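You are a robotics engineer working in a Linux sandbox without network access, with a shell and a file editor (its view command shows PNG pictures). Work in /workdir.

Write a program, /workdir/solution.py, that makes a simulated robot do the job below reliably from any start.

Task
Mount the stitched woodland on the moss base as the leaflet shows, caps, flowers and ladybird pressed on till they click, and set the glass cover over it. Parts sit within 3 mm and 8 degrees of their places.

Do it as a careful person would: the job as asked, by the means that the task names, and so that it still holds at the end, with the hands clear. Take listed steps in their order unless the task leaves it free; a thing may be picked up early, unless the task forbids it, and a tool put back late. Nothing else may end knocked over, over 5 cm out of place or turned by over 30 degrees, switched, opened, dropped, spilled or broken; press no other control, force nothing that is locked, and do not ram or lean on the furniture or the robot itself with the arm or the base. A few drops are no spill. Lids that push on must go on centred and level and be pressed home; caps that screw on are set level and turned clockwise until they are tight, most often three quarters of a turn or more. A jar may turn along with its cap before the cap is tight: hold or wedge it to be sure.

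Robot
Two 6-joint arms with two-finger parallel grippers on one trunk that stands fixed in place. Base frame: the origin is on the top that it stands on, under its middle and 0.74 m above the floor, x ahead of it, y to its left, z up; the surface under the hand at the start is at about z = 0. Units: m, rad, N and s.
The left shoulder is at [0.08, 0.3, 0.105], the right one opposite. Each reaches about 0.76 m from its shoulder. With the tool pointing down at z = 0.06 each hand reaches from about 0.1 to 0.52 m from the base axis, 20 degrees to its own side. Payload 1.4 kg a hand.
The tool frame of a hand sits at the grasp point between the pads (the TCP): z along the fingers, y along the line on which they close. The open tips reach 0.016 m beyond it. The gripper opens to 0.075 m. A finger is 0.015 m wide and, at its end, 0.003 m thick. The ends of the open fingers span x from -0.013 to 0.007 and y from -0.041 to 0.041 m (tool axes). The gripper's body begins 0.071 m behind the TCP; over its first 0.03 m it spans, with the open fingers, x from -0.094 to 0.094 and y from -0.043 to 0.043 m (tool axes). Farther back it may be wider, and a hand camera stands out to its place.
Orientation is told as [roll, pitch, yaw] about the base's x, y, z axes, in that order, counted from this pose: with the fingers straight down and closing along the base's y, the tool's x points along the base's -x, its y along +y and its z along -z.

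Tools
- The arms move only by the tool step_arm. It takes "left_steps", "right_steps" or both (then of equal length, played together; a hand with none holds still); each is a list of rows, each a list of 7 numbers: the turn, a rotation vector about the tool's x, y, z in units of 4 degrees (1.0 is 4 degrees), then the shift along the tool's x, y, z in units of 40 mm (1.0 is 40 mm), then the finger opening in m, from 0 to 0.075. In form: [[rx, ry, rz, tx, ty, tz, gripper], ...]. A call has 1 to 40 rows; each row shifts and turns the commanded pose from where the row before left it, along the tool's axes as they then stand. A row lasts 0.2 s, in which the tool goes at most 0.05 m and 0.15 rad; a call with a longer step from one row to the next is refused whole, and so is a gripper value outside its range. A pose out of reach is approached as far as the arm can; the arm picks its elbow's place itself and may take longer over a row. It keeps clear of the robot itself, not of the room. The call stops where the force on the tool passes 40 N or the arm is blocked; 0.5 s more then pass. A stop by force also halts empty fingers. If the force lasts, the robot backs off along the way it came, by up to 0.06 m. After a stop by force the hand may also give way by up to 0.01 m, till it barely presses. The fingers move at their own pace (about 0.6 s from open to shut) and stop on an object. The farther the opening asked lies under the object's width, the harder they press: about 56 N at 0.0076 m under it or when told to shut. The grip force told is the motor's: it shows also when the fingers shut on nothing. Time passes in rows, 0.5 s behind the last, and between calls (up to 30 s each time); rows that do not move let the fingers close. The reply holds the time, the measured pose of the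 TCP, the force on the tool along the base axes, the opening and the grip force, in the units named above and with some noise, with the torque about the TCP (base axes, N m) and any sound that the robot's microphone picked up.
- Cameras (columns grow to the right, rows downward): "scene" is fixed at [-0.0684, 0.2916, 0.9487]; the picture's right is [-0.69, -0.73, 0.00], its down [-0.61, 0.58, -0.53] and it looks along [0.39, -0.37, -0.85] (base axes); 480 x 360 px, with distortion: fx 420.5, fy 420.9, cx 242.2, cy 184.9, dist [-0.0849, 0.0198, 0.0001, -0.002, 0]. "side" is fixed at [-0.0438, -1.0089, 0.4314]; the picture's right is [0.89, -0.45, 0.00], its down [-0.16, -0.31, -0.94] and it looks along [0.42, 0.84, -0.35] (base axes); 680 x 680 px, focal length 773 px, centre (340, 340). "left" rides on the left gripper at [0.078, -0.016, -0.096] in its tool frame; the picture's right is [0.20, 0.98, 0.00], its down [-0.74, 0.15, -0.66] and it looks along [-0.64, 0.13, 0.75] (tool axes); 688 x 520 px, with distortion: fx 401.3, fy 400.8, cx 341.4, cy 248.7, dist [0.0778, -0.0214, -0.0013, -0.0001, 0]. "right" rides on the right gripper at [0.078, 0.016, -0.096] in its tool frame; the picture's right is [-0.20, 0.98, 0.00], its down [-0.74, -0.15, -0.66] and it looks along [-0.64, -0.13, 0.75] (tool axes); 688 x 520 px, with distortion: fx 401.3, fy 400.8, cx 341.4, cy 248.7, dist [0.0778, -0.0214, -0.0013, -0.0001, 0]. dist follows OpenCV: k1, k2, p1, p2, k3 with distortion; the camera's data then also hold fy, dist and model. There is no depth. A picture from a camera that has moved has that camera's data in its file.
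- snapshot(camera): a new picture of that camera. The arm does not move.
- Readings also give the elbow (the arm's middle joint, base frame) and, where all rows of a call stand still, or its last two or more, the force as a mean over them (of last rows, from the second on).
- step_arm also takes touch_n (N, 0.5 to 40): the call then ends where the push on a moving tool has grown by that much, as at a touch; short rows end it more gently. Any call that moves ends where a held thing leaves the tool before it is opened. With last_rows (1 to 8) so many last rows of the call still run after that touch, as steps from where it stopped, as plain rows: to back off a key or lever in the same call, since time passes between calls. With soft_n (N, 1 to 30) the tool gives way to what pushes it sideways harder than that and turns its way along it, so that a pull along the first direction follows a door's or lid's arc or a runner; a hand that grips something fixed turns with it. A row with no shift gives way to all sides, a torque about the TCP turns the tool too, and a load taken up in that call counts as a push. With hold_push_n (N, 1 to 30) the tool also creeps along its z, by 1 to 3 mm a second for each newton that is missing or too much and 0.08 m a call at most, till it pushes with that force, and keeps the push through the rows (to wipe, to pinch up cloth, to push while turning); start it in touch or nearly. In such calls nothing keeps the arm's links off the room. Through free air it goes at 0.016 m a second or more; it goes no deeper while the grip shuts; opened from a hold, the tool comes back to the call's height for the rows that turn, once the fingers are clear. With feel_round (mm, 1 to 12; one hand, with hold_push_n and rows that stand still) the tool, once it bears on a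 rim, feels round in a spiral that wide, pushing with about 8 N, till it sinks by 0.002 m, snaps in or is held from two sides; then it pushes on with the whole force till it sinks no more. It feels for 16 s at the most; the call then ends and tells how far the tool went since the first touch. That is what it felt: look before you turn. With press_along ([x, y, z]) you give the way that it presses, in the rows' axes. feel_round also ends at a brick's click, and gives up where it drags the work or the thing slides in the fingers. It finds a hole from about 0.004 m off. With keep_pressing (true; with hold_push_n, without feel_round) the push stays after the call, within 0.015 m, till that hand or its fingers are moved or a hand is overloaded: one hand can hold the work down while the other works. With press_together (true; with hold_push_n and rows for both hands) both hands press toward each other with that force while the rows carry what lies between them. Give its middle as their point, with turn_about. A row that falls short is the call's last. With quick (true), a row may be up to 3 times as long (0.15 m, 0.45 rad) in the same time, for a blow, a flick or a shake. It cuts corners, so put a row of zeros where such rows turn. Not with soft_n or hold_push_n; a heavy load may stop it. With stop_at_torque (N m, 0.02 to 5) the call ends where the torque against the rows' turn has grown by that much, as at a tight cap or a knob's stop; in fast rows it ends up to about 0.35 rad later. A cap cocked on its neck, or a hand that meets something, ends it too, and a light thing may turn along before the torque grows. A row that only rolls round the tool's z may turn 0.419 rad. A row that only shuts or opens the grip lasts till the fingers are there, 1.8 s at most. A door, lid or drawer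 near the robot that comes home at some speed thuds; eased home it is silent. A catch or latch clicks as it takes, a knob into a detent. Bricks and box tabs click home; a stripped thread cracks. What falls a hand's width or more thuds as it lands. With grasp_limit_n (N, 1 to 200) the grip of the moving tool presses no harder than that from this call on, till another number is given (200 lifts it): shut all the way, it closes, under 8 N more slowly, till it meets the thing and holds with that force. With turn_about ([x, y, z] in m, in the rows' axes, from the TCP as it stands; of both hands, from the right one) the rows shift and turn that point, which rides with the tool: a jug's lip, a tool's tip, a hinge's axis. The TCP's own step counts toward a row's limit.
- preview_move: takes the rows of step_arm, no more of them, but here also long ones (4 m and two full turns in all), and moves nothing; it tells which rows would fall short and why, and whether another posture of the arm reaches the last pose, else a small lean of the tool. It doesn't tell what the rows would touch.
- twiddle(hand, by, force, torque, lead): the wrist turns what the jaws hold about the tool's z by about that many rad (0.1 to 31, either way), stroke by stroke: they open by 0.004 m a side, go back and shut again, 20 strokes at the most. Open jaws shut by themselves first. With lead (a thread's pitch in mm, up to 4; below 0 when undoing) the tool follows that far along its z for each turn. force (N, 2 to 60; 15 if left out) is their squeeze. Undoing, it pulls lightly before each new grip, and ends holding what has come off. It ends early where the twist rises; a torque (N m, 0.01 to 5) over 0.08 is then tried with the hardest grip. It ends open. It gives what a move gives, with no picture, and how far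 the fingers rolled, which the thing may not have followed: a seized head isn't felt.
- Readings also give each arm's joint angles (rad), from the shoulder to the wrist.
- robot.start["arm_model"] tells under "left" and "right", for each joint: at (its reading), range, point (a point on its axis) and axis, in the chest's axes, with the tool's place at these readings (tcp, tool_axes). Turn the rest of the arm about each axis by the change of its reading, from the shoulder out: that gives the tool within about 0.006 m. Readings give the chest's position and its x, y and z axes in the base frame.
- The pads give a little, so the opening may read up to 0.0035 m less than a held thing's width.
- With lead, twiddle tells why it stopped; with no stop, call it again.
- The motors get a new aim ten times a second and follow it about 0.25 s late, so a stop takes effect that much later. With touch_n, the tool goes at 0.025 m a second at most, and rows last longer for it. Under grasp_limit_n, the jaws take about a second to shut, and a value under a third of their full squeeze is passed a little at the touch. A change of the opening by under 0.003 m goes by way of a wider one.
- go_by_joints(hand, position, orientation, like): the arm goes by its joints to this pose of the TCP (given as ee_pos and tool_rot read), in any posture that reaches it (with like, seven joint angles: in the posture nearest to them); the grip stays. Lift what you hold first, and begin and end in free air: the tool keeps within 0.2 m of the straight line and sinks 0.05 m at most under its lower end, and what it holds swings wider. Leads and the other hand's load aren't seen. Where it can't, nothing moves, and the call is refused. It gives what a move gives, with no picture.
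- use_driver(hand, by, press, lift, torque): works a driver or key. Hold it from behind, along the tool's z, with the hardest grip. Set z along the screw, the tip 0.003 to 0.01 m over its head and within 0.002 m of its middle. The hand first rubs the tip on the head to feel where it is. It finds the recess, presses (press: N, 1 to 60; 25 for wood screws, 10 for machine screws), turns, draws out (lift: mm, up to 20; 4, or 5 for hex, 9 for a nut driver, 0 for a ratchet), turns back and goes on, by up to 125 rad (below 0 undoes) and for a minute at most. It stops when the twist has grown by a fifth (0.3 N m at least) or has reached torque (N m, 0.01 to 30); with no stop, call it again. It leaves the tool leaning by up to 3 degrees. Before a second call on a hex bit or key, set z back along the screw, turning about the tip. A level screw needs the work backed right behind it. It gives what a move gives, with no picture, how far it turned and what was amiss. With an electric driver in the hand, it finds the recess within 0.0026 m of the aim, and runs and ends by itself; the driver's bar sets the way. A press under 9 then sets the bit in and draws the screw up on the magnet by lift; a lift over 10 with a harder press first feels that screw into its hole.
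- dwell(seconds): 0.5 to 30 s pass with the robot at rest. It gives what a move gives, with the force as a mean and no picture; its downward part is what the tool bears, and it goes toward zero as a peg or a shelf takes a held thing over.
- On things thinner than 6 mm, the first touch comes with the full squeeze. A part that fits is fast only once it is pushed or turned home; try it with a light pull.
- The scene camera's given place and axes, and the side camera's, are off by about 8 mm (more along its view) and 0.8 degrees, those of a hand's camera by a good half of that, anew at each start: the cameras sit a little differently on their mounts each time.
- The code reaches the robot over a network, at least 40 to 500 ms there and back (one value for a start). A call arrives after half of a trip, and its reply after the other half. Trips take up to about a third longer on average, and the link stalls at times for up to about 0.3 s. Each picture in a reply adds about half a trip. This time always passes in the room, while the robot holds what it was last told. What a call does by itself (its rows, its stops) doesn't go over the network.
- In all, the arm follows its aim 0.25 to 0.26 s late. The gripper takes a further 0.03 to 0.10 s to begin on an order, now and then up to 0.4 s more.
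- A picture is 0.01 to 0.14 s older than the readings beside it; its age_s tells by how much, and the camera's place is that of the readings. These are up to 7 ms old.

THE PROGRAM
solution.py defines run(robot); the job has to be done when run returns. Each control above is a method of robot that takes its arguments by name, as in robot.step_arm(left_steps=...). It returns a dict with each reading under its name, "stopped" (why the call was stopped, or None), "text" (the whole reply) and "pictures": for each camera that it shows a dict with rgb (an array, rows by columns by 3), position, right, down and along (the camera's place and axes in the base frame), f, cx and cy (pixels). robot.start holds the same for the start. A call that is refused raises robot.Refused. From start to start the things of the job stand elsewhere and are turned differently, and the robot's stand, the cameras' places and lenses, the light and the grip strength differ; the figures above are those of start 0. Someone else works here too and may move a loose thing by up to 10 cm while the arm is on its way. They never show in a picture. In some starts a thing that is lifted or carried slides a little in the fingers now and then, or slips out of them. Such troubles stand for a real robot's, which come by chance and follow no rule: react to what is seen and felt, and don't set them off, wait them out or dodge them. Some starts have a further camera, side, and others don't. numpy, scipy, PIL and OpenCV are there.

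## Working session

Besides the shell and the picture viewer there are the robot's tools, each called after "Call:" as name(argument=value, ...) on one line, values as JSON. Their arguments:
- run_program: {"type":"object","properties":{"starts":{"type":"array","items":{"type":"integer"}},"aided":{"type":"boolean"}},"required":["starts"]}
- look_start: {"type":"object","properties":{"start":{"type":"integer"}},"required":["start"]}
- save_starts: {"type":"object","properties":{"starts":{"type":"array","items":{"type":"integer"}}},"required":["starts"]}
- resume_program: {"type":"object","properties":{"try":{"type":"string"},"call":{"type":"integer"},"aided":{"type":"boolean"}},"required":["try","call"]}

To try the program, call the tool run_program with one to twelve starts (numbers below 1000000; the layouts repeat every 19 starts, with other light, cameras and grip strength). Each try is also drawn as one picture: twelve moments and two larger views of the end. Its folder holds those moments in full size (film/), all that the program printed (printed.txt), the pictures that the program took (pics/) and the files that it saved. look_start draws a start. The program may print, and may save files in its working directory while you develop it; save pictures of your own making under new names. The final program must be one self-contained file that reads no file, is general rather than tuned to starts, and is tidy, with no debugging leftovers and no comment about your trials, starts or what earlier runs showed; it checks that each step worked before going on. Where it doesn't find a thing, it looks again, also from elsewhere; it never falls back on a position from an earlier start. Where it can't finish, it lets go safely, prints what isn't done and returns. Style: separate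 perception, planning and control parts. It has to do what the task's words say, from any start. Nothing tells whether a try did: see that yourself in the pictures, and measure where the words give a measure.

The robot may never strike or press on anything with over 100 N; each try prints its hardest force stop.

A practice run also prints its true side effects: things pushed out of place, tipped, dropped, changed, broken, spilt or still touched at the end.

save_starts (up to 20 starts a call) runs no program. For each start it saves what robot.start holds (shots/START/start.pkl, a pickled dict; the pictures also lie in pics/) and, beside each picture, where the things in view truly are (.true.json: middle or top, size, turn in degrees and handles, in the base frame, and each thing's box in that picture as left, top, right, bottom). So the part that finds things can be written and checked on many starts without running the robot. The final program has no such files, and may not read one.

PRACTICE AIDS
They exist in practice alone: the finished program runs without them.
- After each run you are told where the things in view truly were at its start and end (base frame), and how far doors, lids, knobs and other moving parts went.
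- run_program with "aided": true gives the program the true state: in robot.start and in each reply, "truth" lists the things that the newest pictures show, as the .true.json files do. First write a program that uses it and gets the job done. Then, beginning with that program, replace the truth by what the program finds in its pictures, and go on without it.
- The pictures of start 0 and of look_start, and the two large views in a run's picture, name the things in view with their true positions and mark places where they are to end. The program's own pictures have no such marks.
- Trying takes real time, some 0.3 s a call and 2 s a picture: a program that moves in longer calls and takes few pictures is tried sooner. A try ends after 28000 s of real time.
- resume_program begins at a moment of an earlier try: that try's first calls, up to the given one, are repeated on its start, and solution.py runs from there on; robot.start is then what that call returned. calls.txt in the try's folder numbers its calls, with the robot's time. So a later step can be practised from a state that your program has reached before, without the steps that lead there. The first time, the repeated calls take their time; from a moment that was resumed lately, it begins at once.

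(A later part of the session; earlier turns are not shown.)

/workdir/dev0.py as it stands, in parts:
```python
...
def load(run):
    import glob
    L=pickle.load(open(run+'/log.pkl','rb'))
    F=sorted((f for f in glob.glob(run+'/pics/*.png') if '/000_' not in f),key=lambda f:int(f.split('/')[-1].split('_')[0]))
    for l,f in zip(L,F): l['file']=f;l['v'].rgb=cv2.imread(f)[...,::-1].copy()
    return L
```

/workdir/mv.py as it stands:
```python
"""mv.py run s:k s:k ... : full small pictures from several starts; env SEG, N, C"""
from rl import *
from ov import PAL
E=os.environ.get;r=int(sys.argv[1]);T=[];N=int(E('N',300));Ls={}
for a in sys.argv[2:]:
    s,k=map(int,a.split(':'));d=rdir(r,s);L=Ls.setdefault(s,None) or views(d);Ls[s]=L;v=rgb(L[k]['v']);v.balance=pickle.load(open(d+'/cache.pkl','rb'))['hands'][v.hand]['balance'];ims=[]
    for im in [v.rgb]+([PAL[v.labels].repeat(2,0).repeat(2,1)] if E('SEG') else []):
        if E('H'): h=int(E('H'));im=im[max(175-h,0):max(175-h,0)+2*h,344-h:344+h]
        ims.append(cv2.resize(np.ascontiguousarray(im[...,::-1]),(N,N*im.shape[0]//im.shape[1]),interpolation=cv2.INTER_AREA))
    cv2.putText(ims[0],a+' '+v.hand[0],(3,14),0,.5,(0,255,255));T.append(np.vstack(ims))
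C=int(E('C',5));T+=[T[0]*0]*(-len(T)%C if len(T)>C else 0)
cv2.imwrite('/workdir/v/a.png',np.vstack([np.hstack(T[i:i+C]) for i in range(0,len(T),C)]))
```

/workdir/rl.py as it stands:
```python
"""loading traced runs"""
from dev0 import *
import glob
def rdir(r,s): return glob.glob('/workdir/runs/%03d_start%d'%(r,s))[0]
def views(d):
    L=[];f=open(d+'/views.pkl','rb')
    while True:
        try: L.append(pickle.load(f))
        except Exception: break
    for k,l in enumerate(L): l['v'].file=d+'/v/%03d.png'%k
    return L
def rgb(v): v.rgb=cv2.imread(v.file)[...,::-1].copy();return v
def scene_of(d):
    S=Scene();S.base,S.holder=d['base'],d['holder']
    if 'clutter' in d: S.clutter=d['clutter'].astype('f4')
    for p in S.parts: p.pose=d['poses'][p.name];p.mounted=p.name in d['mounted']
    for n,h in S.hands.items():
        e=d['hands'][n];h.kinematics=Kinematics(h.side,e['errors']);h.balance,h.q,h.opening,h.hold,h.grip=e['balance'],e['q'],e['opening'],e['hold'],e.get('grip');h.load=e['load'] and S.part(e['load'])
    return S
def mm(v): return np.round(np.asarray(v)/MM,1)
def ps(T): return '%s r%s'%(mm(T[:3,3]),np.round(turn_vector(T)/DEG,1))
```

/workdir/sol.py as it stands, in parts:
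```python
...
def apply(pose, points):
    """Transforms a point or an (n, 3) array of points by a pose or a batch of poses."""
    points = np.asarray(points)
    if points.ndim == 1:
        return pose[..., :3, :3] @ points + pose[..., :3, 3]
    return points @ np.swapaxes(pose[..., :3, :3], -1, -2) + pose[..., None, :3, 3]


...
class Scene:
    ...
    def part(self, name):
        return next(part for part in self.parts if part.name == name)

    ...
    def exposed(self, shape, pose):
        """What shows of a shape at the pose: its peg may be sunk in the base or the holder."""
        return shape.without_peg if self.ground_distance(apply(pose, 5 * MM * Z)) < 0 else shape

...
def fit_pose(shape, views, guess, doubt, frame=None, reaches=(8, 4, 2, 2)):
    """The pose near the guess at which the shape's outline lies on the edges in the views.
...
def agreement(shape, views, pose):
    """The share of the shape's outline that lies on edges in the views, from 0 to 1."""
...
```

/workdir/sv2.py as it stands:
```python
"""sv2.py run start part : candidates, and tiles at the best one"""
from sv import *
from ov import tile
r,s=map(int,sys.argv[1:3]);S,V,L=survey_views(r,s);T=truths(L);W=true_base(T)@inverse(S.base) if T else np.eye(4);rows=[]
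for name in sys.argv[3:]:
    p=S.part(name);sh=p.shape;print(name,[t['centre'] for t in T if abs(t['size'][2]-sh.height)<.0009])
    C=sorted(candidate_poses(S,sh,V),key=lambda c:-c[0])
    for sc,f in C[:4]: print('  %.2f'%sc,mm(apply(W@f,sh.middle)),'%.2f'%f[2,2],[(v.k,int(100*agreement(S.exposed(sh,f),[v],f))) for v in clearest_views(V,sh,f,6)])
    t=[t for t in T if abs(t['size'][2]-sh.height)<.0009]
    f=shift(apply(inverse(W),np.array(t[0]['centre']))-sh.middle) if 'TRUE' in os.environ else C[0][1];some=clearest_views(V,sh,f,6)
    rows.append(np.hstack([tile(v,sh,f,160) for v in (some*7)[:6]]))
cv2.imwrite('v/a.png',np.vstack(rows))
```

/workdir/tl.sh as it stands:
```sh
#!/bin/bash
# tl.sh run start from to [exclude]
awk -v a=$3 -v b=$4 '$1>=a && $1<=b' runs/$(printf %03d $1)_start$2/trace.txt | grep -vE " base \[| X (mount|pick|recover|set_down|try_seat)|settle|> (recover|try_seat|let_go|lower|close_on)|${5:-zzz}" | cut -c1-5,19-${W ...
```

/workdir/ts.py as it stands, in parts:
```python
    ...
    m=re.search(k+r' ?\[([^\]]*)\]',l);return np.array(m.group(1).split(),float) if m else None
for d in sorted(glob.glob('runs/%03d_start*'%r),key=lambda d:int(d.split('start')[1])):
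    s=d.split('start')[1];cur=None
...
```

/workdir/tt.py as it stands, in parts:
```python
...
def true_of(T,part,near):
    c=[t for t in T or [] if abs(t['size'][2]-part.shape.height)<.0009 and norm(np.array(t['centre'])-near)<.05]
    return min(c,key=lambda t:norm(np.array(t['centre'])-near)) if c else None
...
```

```bash
cd /workdir && cat > pk2.py <<'EOF'
"""pk2.py run regex : one line per pick"""
import sys,re,glob,numpy as np
r=int(sys.argv[1])
for d in sorted(glob.glob('runs/%03d_start*'%r),key=lambda d:int(d.split('start')[1])):
    s=d.split('start')[1];cur=None;g=''
    for l in open(d+'/trace.txt'):
        l=re.sub(r'\[ +','[',re.sub(' +',' ',l))
        m=re.search(r'plan\w* .* cost \S+ \w+ (\S+)',l)
        if m: g=m.group(1)
        m=re.search(r"> pick \('(\w)\w+', '(.*?)', '\[(.*?)\] r\[(.*?)\]",l)
        if m: p=np.array(m.group(3).split(),float);rv=np.array(m.group(4).split(),float);cur='%s%s@%s %s%s %s %d,%d'%(s,m.group(1),l.split()[0],m.group(2),' LYING'*int(np.hypot(*rv[:2])>30),g,*p[:2]);n=0
        if not cur: continue
        m=re.search(r'look \w+ (#\d+)',l)
        if m and '#' not in cur: cur+=' '+m.group(1)
        m=re.search(r'confirm .* (\d\.\d\d)',l)
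        if m: cur+=' c'+m.group(1)[1:]
        m=re.search(r'glide miss (\[.*?\]) F(\[.*?\])',l)
        if m and not n: n=1;cur+=' %s F%s'%(m.group(1),m.group(2).split()[2].strip(']'))
        m=re.search(r'move_in (dz \S+)',l) or re.search(r'= F.* (w\S+)',l)
        if m: cur+=' '+m.group(1)
        m=re.search(r'measure_load (\S+) hold (.*r\[.*?\])',l);x=re.search(r'X pick \w+ (.*)',l)
        if m or x:
            cur+=' '+(m.group(1)+m.group(2) if m else 'X '+x.group(1)[14:28])
            if re.search(sys.argv[2],cur): print(cur)
            cur=None
EOF
python3 pk2.py 16 'LYING|X ' | cut -c1-150 | awk -F'@' '{split($2,a," "); if (a[1]<420) print}'
```

```text
1l@126 outer acorn LYING 16/31/40 211,625 #50 c.49 [-1.5 -0.9 7. ] F9.8 dz 0.5 w15.5 0.31[-0.6 -0.4 3.4] r[0. 0.3 0. ]
1l@171 short stalk LYING 8/4/-110 460,490 #62 c.67 [-1.5 1.9 5. ] F5.2 dz -1.5 w6.7 0.27[-1.7 -1.6 -1.1] r[-0.1 -0.5 -0.3]
1l@293 short fern LYING 20/20/-80 482,207 #94 c.81 [3.6 1.2 7.7] F7.8 dz 1.0 X did not get ho
1l@311 short fern LYING 20/16/-70 483,204 #98 c.78 [4.6 4. 9.9] F6.8 dz 3.2 X did not get ho
3l@275 tall fern LYING 20/20/-80 571,306 #89 c.77 [0.5 1.9 17.5] F11.2 X came down on s
3l@286 tall fern LYING 20/16/-70 572,306 #93 c.77 [2.2 0.5 13.1] F5.5 dz 6.3 w18.9 0.27[-4.5 0.5 0.7] r[-0.1 0.1 -0.1]
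3l@412 short fern LYING 20/16/100 461,152 #133 c.00 X  is not where 
3l@419 short fern LYING 20/16/-100 473,188 #136 c.81 [-0.3 1.5 7.5] F9.5 dz 1.1 w19.2 0.73[-1.5 0. 1.5] r[0.2 3.9 0.4]
4l@178 short stalk 13/31/0 247,440 #63 c.08 X k is not where
4l@188 short stalk LYING 8/4/-125 243,449 #67 c.24 X k is not where
4l@219 tall stalk 13/57/-10 412,292 #77 c.00 X  is not where 
5l@233 tall fern LYING 20/16/-110 453,287 #78 c.66 [-0.8 2.8 7.7] F9.8 dz 1.3 w19.0 0.84[2.3 0.4 3.9] r[-0.3 0.1 -1. ]
5l@281 short fern LYING 20/20/70 193,493 #89 c.78 [-0.5 -3.7 10.8] F16.4 dz 4.5 X did not get ho
5l@296 short fern LYING 20/20/70 196,497 #92 c.74 [-0.6 -5.5 11.4] F19.4 dz 5.0 X did not get ho
6l@203 snail LYING 14/5/80 199,23 #66 c.72 [-1.7 0.8 16.3] F15.3 X came down on s
6l@216 snail LYING 14/5/80 199,22 #70 c.67 [-3.8 -1.4 16.4] F14.5 X came down on s
6l@295 tall fern LYING 20/16/-100 363,329 #93 c.86 [-3.1 -3.6 6.6] F8. dz 0.2 w19.1 0.88[-3.2 0.5 0.3] r[0. 0.5 -0.6]
6l@392 short fern LYING 20/16/-90 239,341 #120 c.83 [-1.1 1.8 7.3] F11.3 dz 0.8 w19.6 0.82[-3.8 0.4 -0.1] r[-0.1 0.8 1.4]
7l@126 outer acorn LYING 8/4/80 158,331 #50 c.88 [-0.7 -0. 7.6] F12.4 dz 1.1 w6.6 0.85[-0.7 0.1 0.2] r[0.1 -2.1 0.3]
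7l@163 snail LYING 14/5/100 202,337 #60 c.71 [1.6 -0.2 15.8] F18.7 X came down on s
7l@172 snail LYING 14/5/110 200,337 #63 c.66 [2.1 -1.7 18.2] F19.8 X came down on s
7l@251 tall fern LYING 20/16/90 579,311 #84 c.76 [-1.6 -1.3 11.1] F6.6 dz 4.6 w19.6 0.48[3.7 0.1 1.3] r[-0.2 0.3 -1. ]
7l@297 short fern LYING 20/20/-90 211,280 #95 c.75 [-3.2 2.5 21.6] F31.1 X came down on s
7l@309 short fern LYING 20/16/-90 211,280 #99 c.83 [-4.1 1.9 19. ] F29.7 X came down on s
12l@100 inner acorn 16/31/-50 586,678 #43 c.90 [-1. 0.5 0.3] F-1. dz 0.0 X did not get ho
12l@114 inner acorn LYING 8/4/-100 621,665 #47 c.11 X n is not where
12l@123 outer acorn LYING 19/22/-110 253,699 #51 c.78 [2. -1.3 0.3] F2. dz -6.1 w18.0 0.36[-5.3 1. -0.8] r[-0.3 10.4 -1. ]
12l@215 snail 13/27/10 140,57 #70 c.04 X ot where it wa
14l@245 tall fern LYING 20/20/-90 119,178 #80 c.87 [-0.3 -0.9 16. ] F23. X came down on s
14l@262 tall fern LYING 20/20/-90 121,178 #87 c.86 [3.6 1.9 10.9] F11.4 dz 4.3 X fell short of 
14l@268 short fern LYING 20/16/-110 559,322 #88 c.69 [-9.2 4.3 13.2] F12.7 dz 6.8 w19.2 0.78[-1.4 -0.5 -2.2] r[-1. -0.9 -1.9]
14r@317 short fern LYING 20/20/80 472,-92 #102 c.76 [-0.4 -1.1 11.8] F9.7 dz 5.3 w18.8 0.76[3.7 1.1 0.3] r[-0.5 5. -1.2]
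16l@104 outer acorn LYING 8/4/-110 358,6 #42 c.70 [0.5 1.9 6.7] F8.7 dz 0.3 w6.5 X n has slipped 
16l@121 outer acorn LYING 8/4/-100 149,89 #45 c.76 [0.4 1.8 6. ] F8.8 dz -0.5 w6.5 0.40[-0.9 -0.9 0.9] r[0. 1.8 0.2]
16l@157 snail LYING 14/5/80 213,191 #55 c.71 [-2.3 -1.5 16.7] F22.5 X came down on s
16l@168 snail LYING 14/5/80 214,191 #59 c.71 [0.2 2.5 14.4] F19.1 X came down on s
16l@285 tall fern LYING 20/16/70 401,296 #89 c.68 [-0.7 2.4 8.1] F9.9 dz 1.6 w19.5 0.64[0.1 0.2 3.5] r[-0.7 3.6 -0.7]
16l@401 short fern LYING 20/16/80 101,-129 #119 c.80 [0.5 2. 11.1] F8.8 dz 4.6 w18.9 0.60[1.2 -1.2 1.6] r[-0.4 4.6 -1.7]
17l@261 tall fern LYING 20/16/90 502,301 #79 c.79 [-0.9 -2. 10.3] F9.9 dz 3.7 w19.2 0.50[0.4 0.6 0.8] r[0.2 0.9 -0.8]
17l@309 short fern LYING 20/16/100 168,204 #91 c.72 [2.1 -3.5 6.5] F12.7 dz -0.3 w19.5 0.52[2.5 0. -1.5] r[1. 17.5 -5.5]
```

```bash
cd /workdir && H=130 N=260 C=5 timeout 100 python3 mv.py 16 7:95 14:80 3:89 1:94 5:89 6:66 7:60 12:43 1:98 5:92; ./tl.sh 16 1 298 305 "look|travel"; python3 - <<'EOF'
import pickle,sys;sys.path.insert(0,'/workdir')
from rl import *
for s,a,b in((1,299,305),(1,315,319),(5,287,292),(12,103,107),(12,146,150)):
    C=pickle.load(open(rdir(16,s)+'/end.pkl','rb'))['calls']
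    print(s,[(c[0],round(c[3][list(c[2])[0].split('_')[0]+'_width']*1000,1)) for c in C if a<=c[0]<=b and c[1]=='step_arm'])
EOF
```

```text
 298 glide miss [3.6 1.2 7.7] F[1. 1.5 7.8] w30.2 
 298 move_in dz 1.0
 305 glide miss [0.3 -1.5 0. ] F[-0.1 -1. -2.3] w38.3 
 305 X close_on Lost the left hand did not get hold of the short fern
 305 PRINT Setback: the left hand did not get hold of the short fern.
 305 > seek ['short fern']
1 [(299, 30.2), (300, 30.4), (301, 30.4), (302, 30.2), (303, 26.3), (304, 38.3), (305, 38.3)]
1 [(315, 31.4), (316, 31.4), (317, 30.0), (318, 42.0), (319, 42.0)]
5 [(287, 30.2), (288, 30.2), (289, 30.2), (290, 25.6), (291, 37.6), (292, 37.6)]
12 [(104, 30.1), (105, 0.0), (106, 29.1), (107, 29.1)]
12 [(146, 32.9), (147, 32.9), (148, 0.0), (149, 28.8), (150, 29.1)]
```

View /workdir/v/a.png

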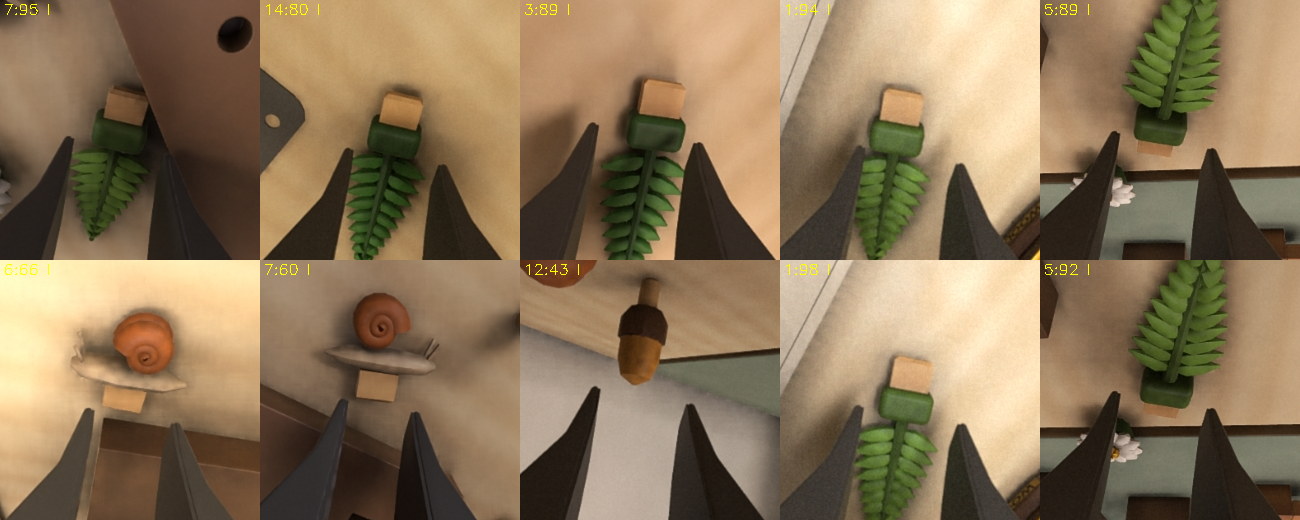

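```bash
cd /workdir && cat > fr.py <<'EOF'
"""fr.py run s:k:part ... free fit of a resting part in one view, in the tool's axes"""
from rl import *
from tt import *
for a in sys.argv[2:]:
    s,k,n=a.split(':');L=views(rdir(int(sys.argv[1]),int(s)));l=L[int(k)];v=rgb(l['v']);S=scene_of(l['state']);p=S.part(n);sh=S.exposed(p.shape,p.pose);T=S.hands[v.hand].tool;out=[]
    for d in (NEARLY_KNOWN,np.array([9,9,9,2,2,5])):
        f=fit_pose(sh,[v],p.pose,d);out.append('%s %.2f'%(mm((apply(f,sh.middle)-p.middle)@T[:3,:3]),agreement(sh,[v],f)))
    t=true_of(l['truth'],p,p.middle);print(a,*out,'mid',mm(p.middle),t and (t['centre'],t['tilt']))
EOF
python3 fr.py 16 "12:43:inner acorn" "4:63:short stalk" "12:60:tall stalk" "12:70:snail"; ./tl.sh 16 12 131 166 "look|travel|relax|base"; ./tl.sh 16 17 317 324 "look|travel"; ./tl.sh 16 16 380 387 "look|travel"; H=150 N=260 C=5 timeout 100 python3 mv.py 16 12:53 12:54 12:55 12:60 12:70 4:63 17:93 17:94 16:113 16:43
```

```text
12:43:inner acorn [-2.5  3.   3.2] 0.90 [-3.3  3.2  5.3] 0.91 mid [586.8 678.6  19.8] ([0.603, 0.678, 0.021], 0)
4:63:short stalk [ 0.2  2.7 -0. ] 0.08 [0.6 2.5 0.1] 0.08 mid [247.  440.1  21.7] ([0.252, 0.473, 0.008], 95)
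12:60:tall stalk [-0.1 -4.6  0. ] 0.13 [-11.9  -4.3   1.5] 0.24 mid [223.2 -16.7  43.5] None
12:70:snail [-1.3  3.4 -0.4] 0.04 [-0.7  7.9  0.9] 0.12 mid [140.8  58.   22.2] ([0.141, 0.063, 0.018], 0)
 133 = F[-1. -1.9 -0.6] w18.0
 134 glide miss [-0. 0.2 -1.2] F[-1.2 -0.8 -2.4] w18.0 
 135 measure_load 0.36 hold [-5.3 1. -0.8] r[-0.3 10.4 -1. ] T tilt 90
 135 plan outer acorn cost 13.4 left 19/17/-120 takers
 135 > hand_over left
 140 measure_load 0.23 hold [-6.1 1.1 -0.9] r[-0.2 8.5 -0.9] T tilt 38
 141 glide miss [-1.4 -4.9 3.9] F[-6. -6.5 -1.5] w32.9 
 150 glide miss [0.9 0.3 -1.4] F[3.7 1.8 1.9] w29.1 
 150 X close_on Lost the right hand did not get hold of the outer acorn
 150 X hand_over Lost the right hand did not get hold of the outer acorn
 150 PRINT Setback: the right hand did not get hold of the outer acorn.
 151 plan outer acorn cost 13.5 left 19/17/-118 takers
 151 > hand_over left
 156 measure_load 0.31 hold [-7.4 1.5 -1. ] r[-0.1 8. -0.8] T tilt 45
 157 glide miss [-1.5 -0.7 -0.4] F[-3.6 -3.1 -1.7] w32.9 
 164 glide miss [0.1 2.1 0.3] F[3. 3.7 0.6] w29.1 
 164 X close_on Lost the right hand did not get hold of the outer acorn
 164 X hand_over Lost the right hand did not get hold of the outer acorn
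 164 PRINT Setback: the right hand did not get hold of the outer acorn.
 165 > put_away left
 165 > set_down left
 165 > set_down left
 165 > set_down left
 165 > set_down left
 165 > set_down left
 165 > set_down left
 165 > set_down left
 165 > set_down left
 165 > set_down left
 165 > set_down left
 165 > set_down left
 165 > set_down left
 165 > set_down left
 165 > set_down left
 165 > set_down left
 165 > set_down left
 317 glide miss [0.2 0. -0.5] F[0. -0.4 -1.8] w19.5 
 318 measure_load 0.52 hold [2.5 0. -1.5] r[1. 17.5 -5.5] T tilt 93
 318 plan short fern cost 5.9 left 20/13/82 takers
 318 > hand_over left
 324 measure_load 0.48 hold [0.6 -0.6 -1.6] r[-0.3 0.3 -2.6] T tilt 94
 324 X hand_over Trouble the short fern has swung round in the left hand
 324 PRINT Setback: the short fern has swung round in the left hand.
 381 plan tall fern cost 10.3 right 5/81/79 takers
 381 > hand_over right
 387 measure_load 0.23 hold [-2.2 0.4 -4. ] r[-1. 5.6 -0.4] T tilt 119
 387 X hand_over Trouble the tall fern has swung round in the right hand
 387 PRINT Setback: the tall fern has swung round in the right hand.
```

View /workdir/v/a.png

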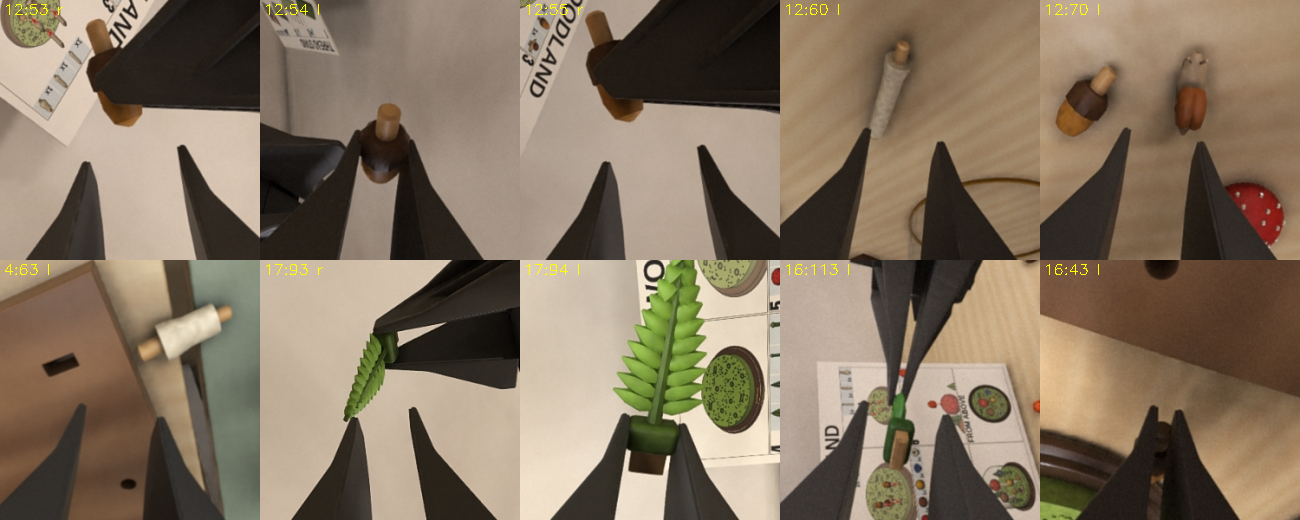

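```bash
cd /workdir && W=170 ./tl.sh 16 5 525 576 "look|relax|glide" | grep -A30 "plan cover" | cut -c1-135 | head -24; W=130 ./tl.sh 16 12 196 219 "look|travel|relax|glide" | head -12; timeout 200 python3 sv2.py 16 14 "white flower"; grep -h "look" runs/016_start5/trace.txt | awk '$1>525 && $1<577 {printf "%s%s ",$1,$NF}'
```

```text
 198 = [('tall stalk', '[219.5 -18.7 8.5] r[90.1 22.4 21.9]')]
 198 seated False tall stalk 0.15 [25.8 305.3 -58.6] r[-72.6 -56.6 -0. ] T tilt 92
 198 plan snail cost 9.4 left 19/28/-40 pick spot 
 198 > pick ('left', 'snail', '[541.5 612.2 -0.1] r[0.3 0.1 -77.1]')
 201 confirm snail 0.78 [1.6 4.9 1.1] r[-0. 0.1 -0.3]
 202 move_in dz 0.0
 206 = F[1.7 1.6 0. ] w18.0
 208 measure_load 0.70 hold [-2.3 1. -0.5] r[-0. -0.1 0.1] T tilt 1
 208 plan snail cost 6.6 left 19/26/-40 spot 
 208 > set_down left
 215 confirm snail 0.71 [-0.9 -5.5 4.2] r[0. -0.5 -1.6]
 215 plan snail cost 1.3 left 13/27/10 pick 
white flower [[0.209, 0.393, 0.011]]
  0.64 [203.3 392.6   9.5] 1.00 [(14, 55), (21, 70), (7, 60), (39, 21), (6, 71), (24, 55)]
  0.34 [ 343.4 -828.1    7.1] 1.00 [(18, 30), (17, 28), (27, 41), (16, 36), (32, 0), (3, 30)]
  0.27 [204.5 391.6  11.8] 0.80 [(14, 48), (21, 44), (7, 53), (39, 21), (6, 66), (24, 58)]
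  0.19 [202.9 393.3  11.8] -0.98 [(14, 27), (21, 25), (7, 32), (39, 6), (6, 38), (24, 16)]
526#150 528#151 530#152 532#153 539#154 543#155 548#156 550#157 553#158 556#159 559#160 563#161 565#162 570#163 572#164 576#165 
```

View /workdir/v/a.png

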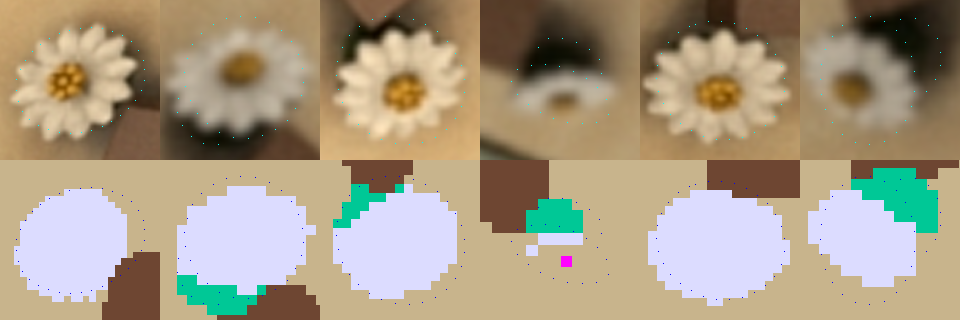

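```bash
cd /workdir && wc -l src/*.py && cat src/00_head.py src/10_geometry.py src/20_arm_model.py
```

```text
    21 src/00_head.py
   121 src/10_geometry.py
   170 src/20_arm_model.py
   233 src/30_kit.py
   163 src/35_scene.py
    78 src/38_segmenter.py
   118 src/40_views.py
   213 src/45_calibration.py
   257 src/50_parts.py
   163 src/52_surroundings.py
   196 src/60_paths.py
   302 src/62_grips.py
   254 src/70_arm.py
   184 src/75_watching.py
   251 src/80_skills.py
   139 src/90_job.py
  1448 src/99_weights.py
  4311 total
"""Mounts the stitched woodland on its moss base and sets the glass cover over it.

The file is in six parts: geometry, models of the robot and the kit, perception, planning,
control, and the job itself.  Lengths are in metres, angles in radians, poses are 4x4 matrices.
"""
import base64
import io
import itertools
import zlib
from contextlib import suppress
from dataclasses import dataclass, replace
from functools import cached_property, lru_cache

import cv2
import numpy as np
from numpy.lib.stride_tricks import sliding_window_view
from scipy.ndimage import distance_transform_edt
from scipy.sparse.csgraph import dijkstra
from scipy.spatial import ConvexHull
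from scipy.spatial.distance import cdist

# =============================================================================================
# Geometry
# =============================================================================================

MM = 1e-3
DEG = np.pi / 180
X, Y, Z = np.eye(3)
norm = np.linalg.norm


def unit(v):
    return v / np.maximum(norm(v, axis=-1, keepdims=True), 1e-12)


def wrap(angle):
    return (angle + np.pi) % (2 * np.pi) - np.pi


def shift(v):
    """Pure translation(s)."""
    v = np.asarray(v, float)
    pose = np.tile(np.eye(4), v.shape[:-1] + (1, 1))
    pose[..., :3, 3] = v
    return pose


def _axis_turn(i, j, angle):
    angle = np.asarray(angle, float)
    pose = np.tile(np.eye(4), angle.shape + (1, 1))
    pose[..., i, i] = pose[..., j, j] = np.cos(angle)
    pose[..., j, i] = np.sin(angle)
    pose[..., i, j] = -pose[..., j, i]
    return pose


def turn_x(angle):
    return _axis_turn(1, 2, angle)


def turn_y(angle):
    return _axis_turn(2, 0, angle)


def turn_z(angle):
    return _axis_turn(0, 1, angle)


def turn(vector):
    """Pure rotation from a rotation vector."""
    pose = np.eye(4)
    pose[:3, :3] = cv2.Rodrigues(np.array(vector, float))[0]
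    return pose


def turn_vector(pose):
    return cv2.Rodrigues(np.ascontiguousarray(pose[:3, :3]))[0].ravel()


def turn_onto(a, b):
    """The shortest rotation that takes direction a to direction b."""
    axis = np.cross(a, b)
    angle = np.arctan2(norm(axis), a @ b)
    if norm(axis) < 1e-9:
        axis = np.cross(a, X if abs(a[0]) < 0.9 else Y)
    return turn(unit(axis) * angle)


def angle_between(a, b):
    return np.arccos(np.clip(np.sum(unit(a) * unit(b), -1), -1, 1))


def inverse(pose):
    out = np.zeros_like(pose)
    out[..., :3, :3] = np.swapaxes(pose[..., :3, :3], -1, -2)
    out[..., :3, 3:] = -out[..., :3, :3] @ pose[..., :3, 3:]
    out[..., 3, 3] = 1
    return out


def apply(pose, points):
    """Transforms a point or an (n, 3) array of points by a pose or a batch of poses."""
    points = np.asarray(points)
    if points.ndim == 1:
        return pose[..., :3, :3] @ points + pose[..., :3, 3]
    return points @ np.swapaxes(pose[..., :3, :3], -1, -2) + pose[..., None, :3, 3]


def about(point, rotation):
    """A rotation whose axis passes through the point."""
    return shift(point) @ rotation @ shift(-np.asarray(point, float))


def heading(pose):
    return np.arctan2(pose[..., 1, 0], pose[..., 0, 0])


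def least_squares(residuals, start, rounds=8, step=1e-4):
    """Damped Gauss-Newton with numeric derivatives, for unknowns scaled to about one."""
    x = np.array(start, float)
    r = residuals(x)
    for _ in range(rounds):
        slope = np.stack([(residuals(x + d) - r) / step for d in np.eye(len(x)) * step], 1)
        move = -np.linalg.solve(slope.T @ slope + 1e-9 * np.eye(len(x)), slope.T @ r)
        for share in (1.0, 0.3, 0.1):
            trial = residuals(x + share * move)
            if trial @ trial < r @ r:
                break
        else:
            break
        gain = r @ r - trial @ trial
        x, r = x + share * move, trial
        if gain < 1e-3:
            break
    return x


def soften(residual, scale):
    """Reshapes residuals so that their squares follow a Cauchy loss, which discounts outliers."""
    return np.sign(residual) * scale * np.sqrt(np.log1p((residual / scale) ** 2))


# =============================================================================================
# Models: the arms
# =============================================================================================

SIDES = {"left": 1, "right": -1}
UPPER_ARM, FOREARM, WRIST_LINK = 0.264, np.array([0.245, 0.0, 0.060]), 0.074
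SHOULDER_OFFSET = 0.02
WRIST_TO_TOOL = turn_y(np.pi / 2) @ shift([0.044, 0.0, 0.1664])
TOOL_DOWN = turn_y(np.pi)
FULL_OPENING = 0.075
PADS = 0.011 * Z                     # where the fingers hold a part, in the tool's frame

# Joints, alike for both arms: swivel, shoulder, elbow, wrist pitch, wrist yaw, roll.
JOINT_LOW = np.array([-2.58, -1.535, 0.035, -1.535, -1.535, -2.059])
JOINT_HIGH = np.array([2.58, 2.059, 3.054, 1.535, 1.535, 2.059])

CAMERA_MOUNT = {1: shift([0.0783, -0.01625, -0.09625]) @ turn([-0.5993, -0.4881, 1.3047]),
                -1: shift([0.0783, 0.01625, -0.09625]) @ turn([-0.5150, -0.6328, 1.6903])}


def swivel_point(side):
    return np.array([0.06, 0.3 * side, 0.105])


def link_frames(side, q):
    """Frames of upper arm, forearm, wrist link and tool for joint angles q (may be a batch)."""
    q = np.moveaxis(np.asarray(q, float), -1, 0)
    upper = shift(swivel_point(side)) @ turn_z(q[0]) @ shift(X * SHOULDER_OFFSET) @ turn_y(q[1])
    fore = upper @ shift(Z * UPPER_ARM) @ turn_y(q[2] - np.pi / 2)
    wrist = fore @ shift(FOREARM) @ turn_y(q[3])
    tool = wrist @ shift(X * WRIST_LINK) @ turn_z(q[4]) @ turn_x(q[5]) @ WRIST_TO_TOOL
    return upper, fore, wrist, tool


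def forward(side, q):
    return link_frames(side, q)[3]


def backward(side, tool):
    """Elbow-up joint angles for tool pose(s); NaN where the arm is too short."""
    flange = tool @ inverse(WRIST_TO_TOOL)
    w = flange[..., :3, 3] - swivel_point(side)
    swivel = np.arctan2(w[..., 1], w[..., 0])
    local = turn_z(-swivel) @ flange
    yaw = np.arcsin(np.clip(local[..., 1, 0], -1, 1))
    pitch = np.arctan2(-local[..., 2, 0], local[..., 0, 0])
    rest = turn_z(-yaw) @ turn_y(-pitch) @ local
    roll = np.arctan2(rest[..., 2, 1], rest[..., 1, 1])
    out = np.hypot(w[..., 0], w[..., 1]) - SHOULDER_OFFSET - WRIST_LINK * np.cos(pitch)
    up = w[..., 2] + WRIST_LINK * np.sin(pitch)
    fore = norm(FOREARM)
    cosine = (out ** 2 + up ** 2 - UPPER_ARM ** 2 - fore ** 2) / (2 * UPPER_ARM * fore)
    bend = np.arccos(np.where(abs(cosine) < 1, cosine, np.nan))
    shoulder = np.arctan2(out, up) - np.arctan2(fore * np.sin(bend),
                                                UPPER_ARM + fore * np.cos(bend))
    elbow = bend + np.arctan2(FOREARM[2], FOREARM[0])
    return np.stack([swivel, shoulder, elbow, pitch - shoulder - elbow + np.pi / 2, yaw, roll], -1)


def gravity_torques(q):
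    """Torque of the arm's own weight about each joint, in N m."""
    upper, fore, wrist, tool = link_frames(1, q)
    centre = apply(wrist, X * WRIST_LINK)
    weights = [(13.7, apply(upper, Z * UPPER_ARM / 2)), (9.8, apply(fore, FOREARM / 2)),
               (4.6, apply(wrist, [0.0555, 0, 0.05])), (10.8, apply(tool, [-0.0376, 0, -0.1187]))]
    hinges = [(frame[..., :3, 3], frame[..., :3, 1]) for frame in (upper, fore, wrist)]
    hinges.append((centre, wrist[..., :3, 2]))
    torques = np.zeros(np.shape(q))
    for j, (point, axis) in enumerate(hinges):
        moment = sum(weight * (place - point) for weight, place in weights[j:])
        torques[..., j + 1] = axis[..., 1] * moment[..., 0] - axis[..., 0] * moment[..., 1]
    return torques


class Kinematics:
    """Where a hand and its camera truly are, given the motors' angles.

    The errors are joint offsets, sag under gravity, a shift and lean of the whole arm, and the
    camera's seat on its mount.  They are given in units of their expected spread.
    """

    USUAL = MM * np.r_[[0] * 6,  1.1, 2, 6, 13,  0, 0, -4,  0, -17.5,  0, 0, -1,  0, 0, 0]
    SPREAD = MM * np.r_[15, 10, 40, 35, 30, 45,  0.6, 4, 5, 5,  3, 3, 2,  3, 4,  4, 3, 4,  4, 4, 4]

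    def __init__(self, side, errors=None):
        self.side = side
        self.errors = np.zeros(len(self.SPREAD)) if errors is None else errors
        e = self.USUAL + self.errors * self.SPREAD
        self.offsets = e[:6]
        self.sag = np.r_[0, e[6:10], 0]
        self.stand = shift(e[10:13]) @ about(swivel_point(side), turn([e[13], e[14], 0]))
        self.mount = shift(e[15:18]) @ CAMERA_MOUNT[side] @ turn(e[18:21])

    def frames(self, q, torques=None):
        torques = gravity_torques(q) if torques is None else torques
        angles = q + self.offsets + self.sag * torques
        return [self.stand @ frame for frame in link_frames(self.side, angles)]

    def tool(self, q, torques=None):
        return self.frames(q, torques)[3]

    def motors(self, tool):
        """Motor angles that bring the tool to the pose(s); NaN where it is out of reach."""
        angles = backward(self.side, inverse(self.stand) @ tool) - self.offsets
        q = angles - self.sag * gravity_torques(angles)
        return angles - self.sag * gravity_torques(q)

    def jacobian(self, q, point):
        """How a point given in the tool's frame moves with each joint."""
        places = apply(self.tool(q + np.eye(7, 6) * 1e-5), point)
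        return (places[:6] - places[6]).T / 1e-5


def joint_room(q):
    """How far the joints are from their ends and from singular postures; negative if beyond."""
    wrist = apply(link_frames(1, q)[2], X * WRIST_LINK) - swivel_point(1)
    outward = wrist[..., 0] * np.cos(q[..., 0]) + wrist[..., 1] * np.sin(q[..., 0])
    room = np.minimum(q - JOINT_LOW, JOINT_HIGH - q).min(-1)
    return np.nan_to_num(np.minimum(room, np.minimum(q[..., 2] - 0.5, 4 * outward - 0.2)), nan=-1.0)


# The robot's bulk, as balls (x, y, z, radius).  A finger's y counts from its gripping face.
FINGER_BALLS = MM * np.array([
    [5, 1.6, 14.5, 1.7], [-2, 1.6, 14.5, 1.7], [4, 2.5, 7, 2.7], [-2, 2.5, 7, 2.7],
    [-8, 2.5, 7, 2.7], [3, 3.5, -2, 3.7], [-6, 3.5, -2, 3.7], [-15, 3.5, -2, 3.7],
    [2, 4.5, -13, 5], [-11, 4.5, -13, 5], [-24, 4.5, -13, 5], [0, 7, -26, 7.5], [-16, 7, -26, 7.5],
    [-33, 7, -26, 7.5], [-3, 11, -42, 11], [-24, 11, -42, 11], [-46, 11, -42, 11],
    [-4, 15, -60, 15], [-32, 15, -60, 15], [-60, 15, -54, 15], [-86, 15, -60, 15]])
PALM_BALLS = MM * np.array(
    [[x, y, -78, 18] for x in (-8, -44, -82) for y in (-33, -11, 11, 33)]
    + [[-44, 0, z, 35] for z in (-105, -135, -166, -195)]
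    + [[x, 0, -119, 13] for x in (0, 20, 40, 60)])
LINK_BALLS = (np.array([[0, 0, z, 0.05] for z in np.linspace(0.12, UPPER_ARM, 4)]),
              np.array([[x, 0, FOREARM[2], 0.046] for x in np.linspace(0.03, FOREARM[0], 6)]),
              np.array([[0.03, 0, 0.035, 0.04], [0.065, 0, 0.075, 0.048], [0.07, 0, 0.1, 0.04]]))


def finger_corners(opening):
    return np.array([[x, side * (opening / 2 + y), 16 * MM]
                     for x in (-3.5 * MM, 6.5 * MM) for y in (0, 3 * MM) for side in (1, -1)])


def hand_balls(side, opening):
    finger = FINGER_BALLS + [0, opening / 2, 0, 0]
    camera = [0.086, -0.016 * side, -0.107, 0.024]
    return np.vstack([finger, finger * [1, -1, 1, 1], PALM_BALLS, camera])


def placed(pose, balls):
    """Balls moved by a pose or by a batch of poses."""
    centres = apply(pose, balls[:, :3])
    return np.concatenate([centres, np.broadcast_to(balls[:, 3:], centres.shape[:-1] + (1,))], -1)


def ball_gaps(balls, others):
    """For each of the balls, its gap to the nearest of the others."""
    squares = (np.sum(balls[..., :3] ** 2, -1)[..., None] + np.sum(others[:, :3] ** 2, -1)
               - 2 * balls[..., :3] @ others[:, :3].T)
    return (np.sqrt(np.maximum(squares, 0)) - others[:, 3]).min(-1) - balls[..., 3]


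def self_gap(side, q):
    """The gap between a hand and its own upper arm."""
    upper, _, _, tool = link_frames(side, q)
    balls = hand_balls(side, FULL_OPENING / 2)
    x, y, z = np.moveaxis(apply(inverse(upper) @ tool, balls[:, :3]), -1, 0)
    distance = np.sqrt(x ** 2 + y ** 2 + (z - np.clip(z, 0, UPPER_ARM)) ** 2)
    return (distance - 0.05 - balls[:, 3]).min(-1)
```

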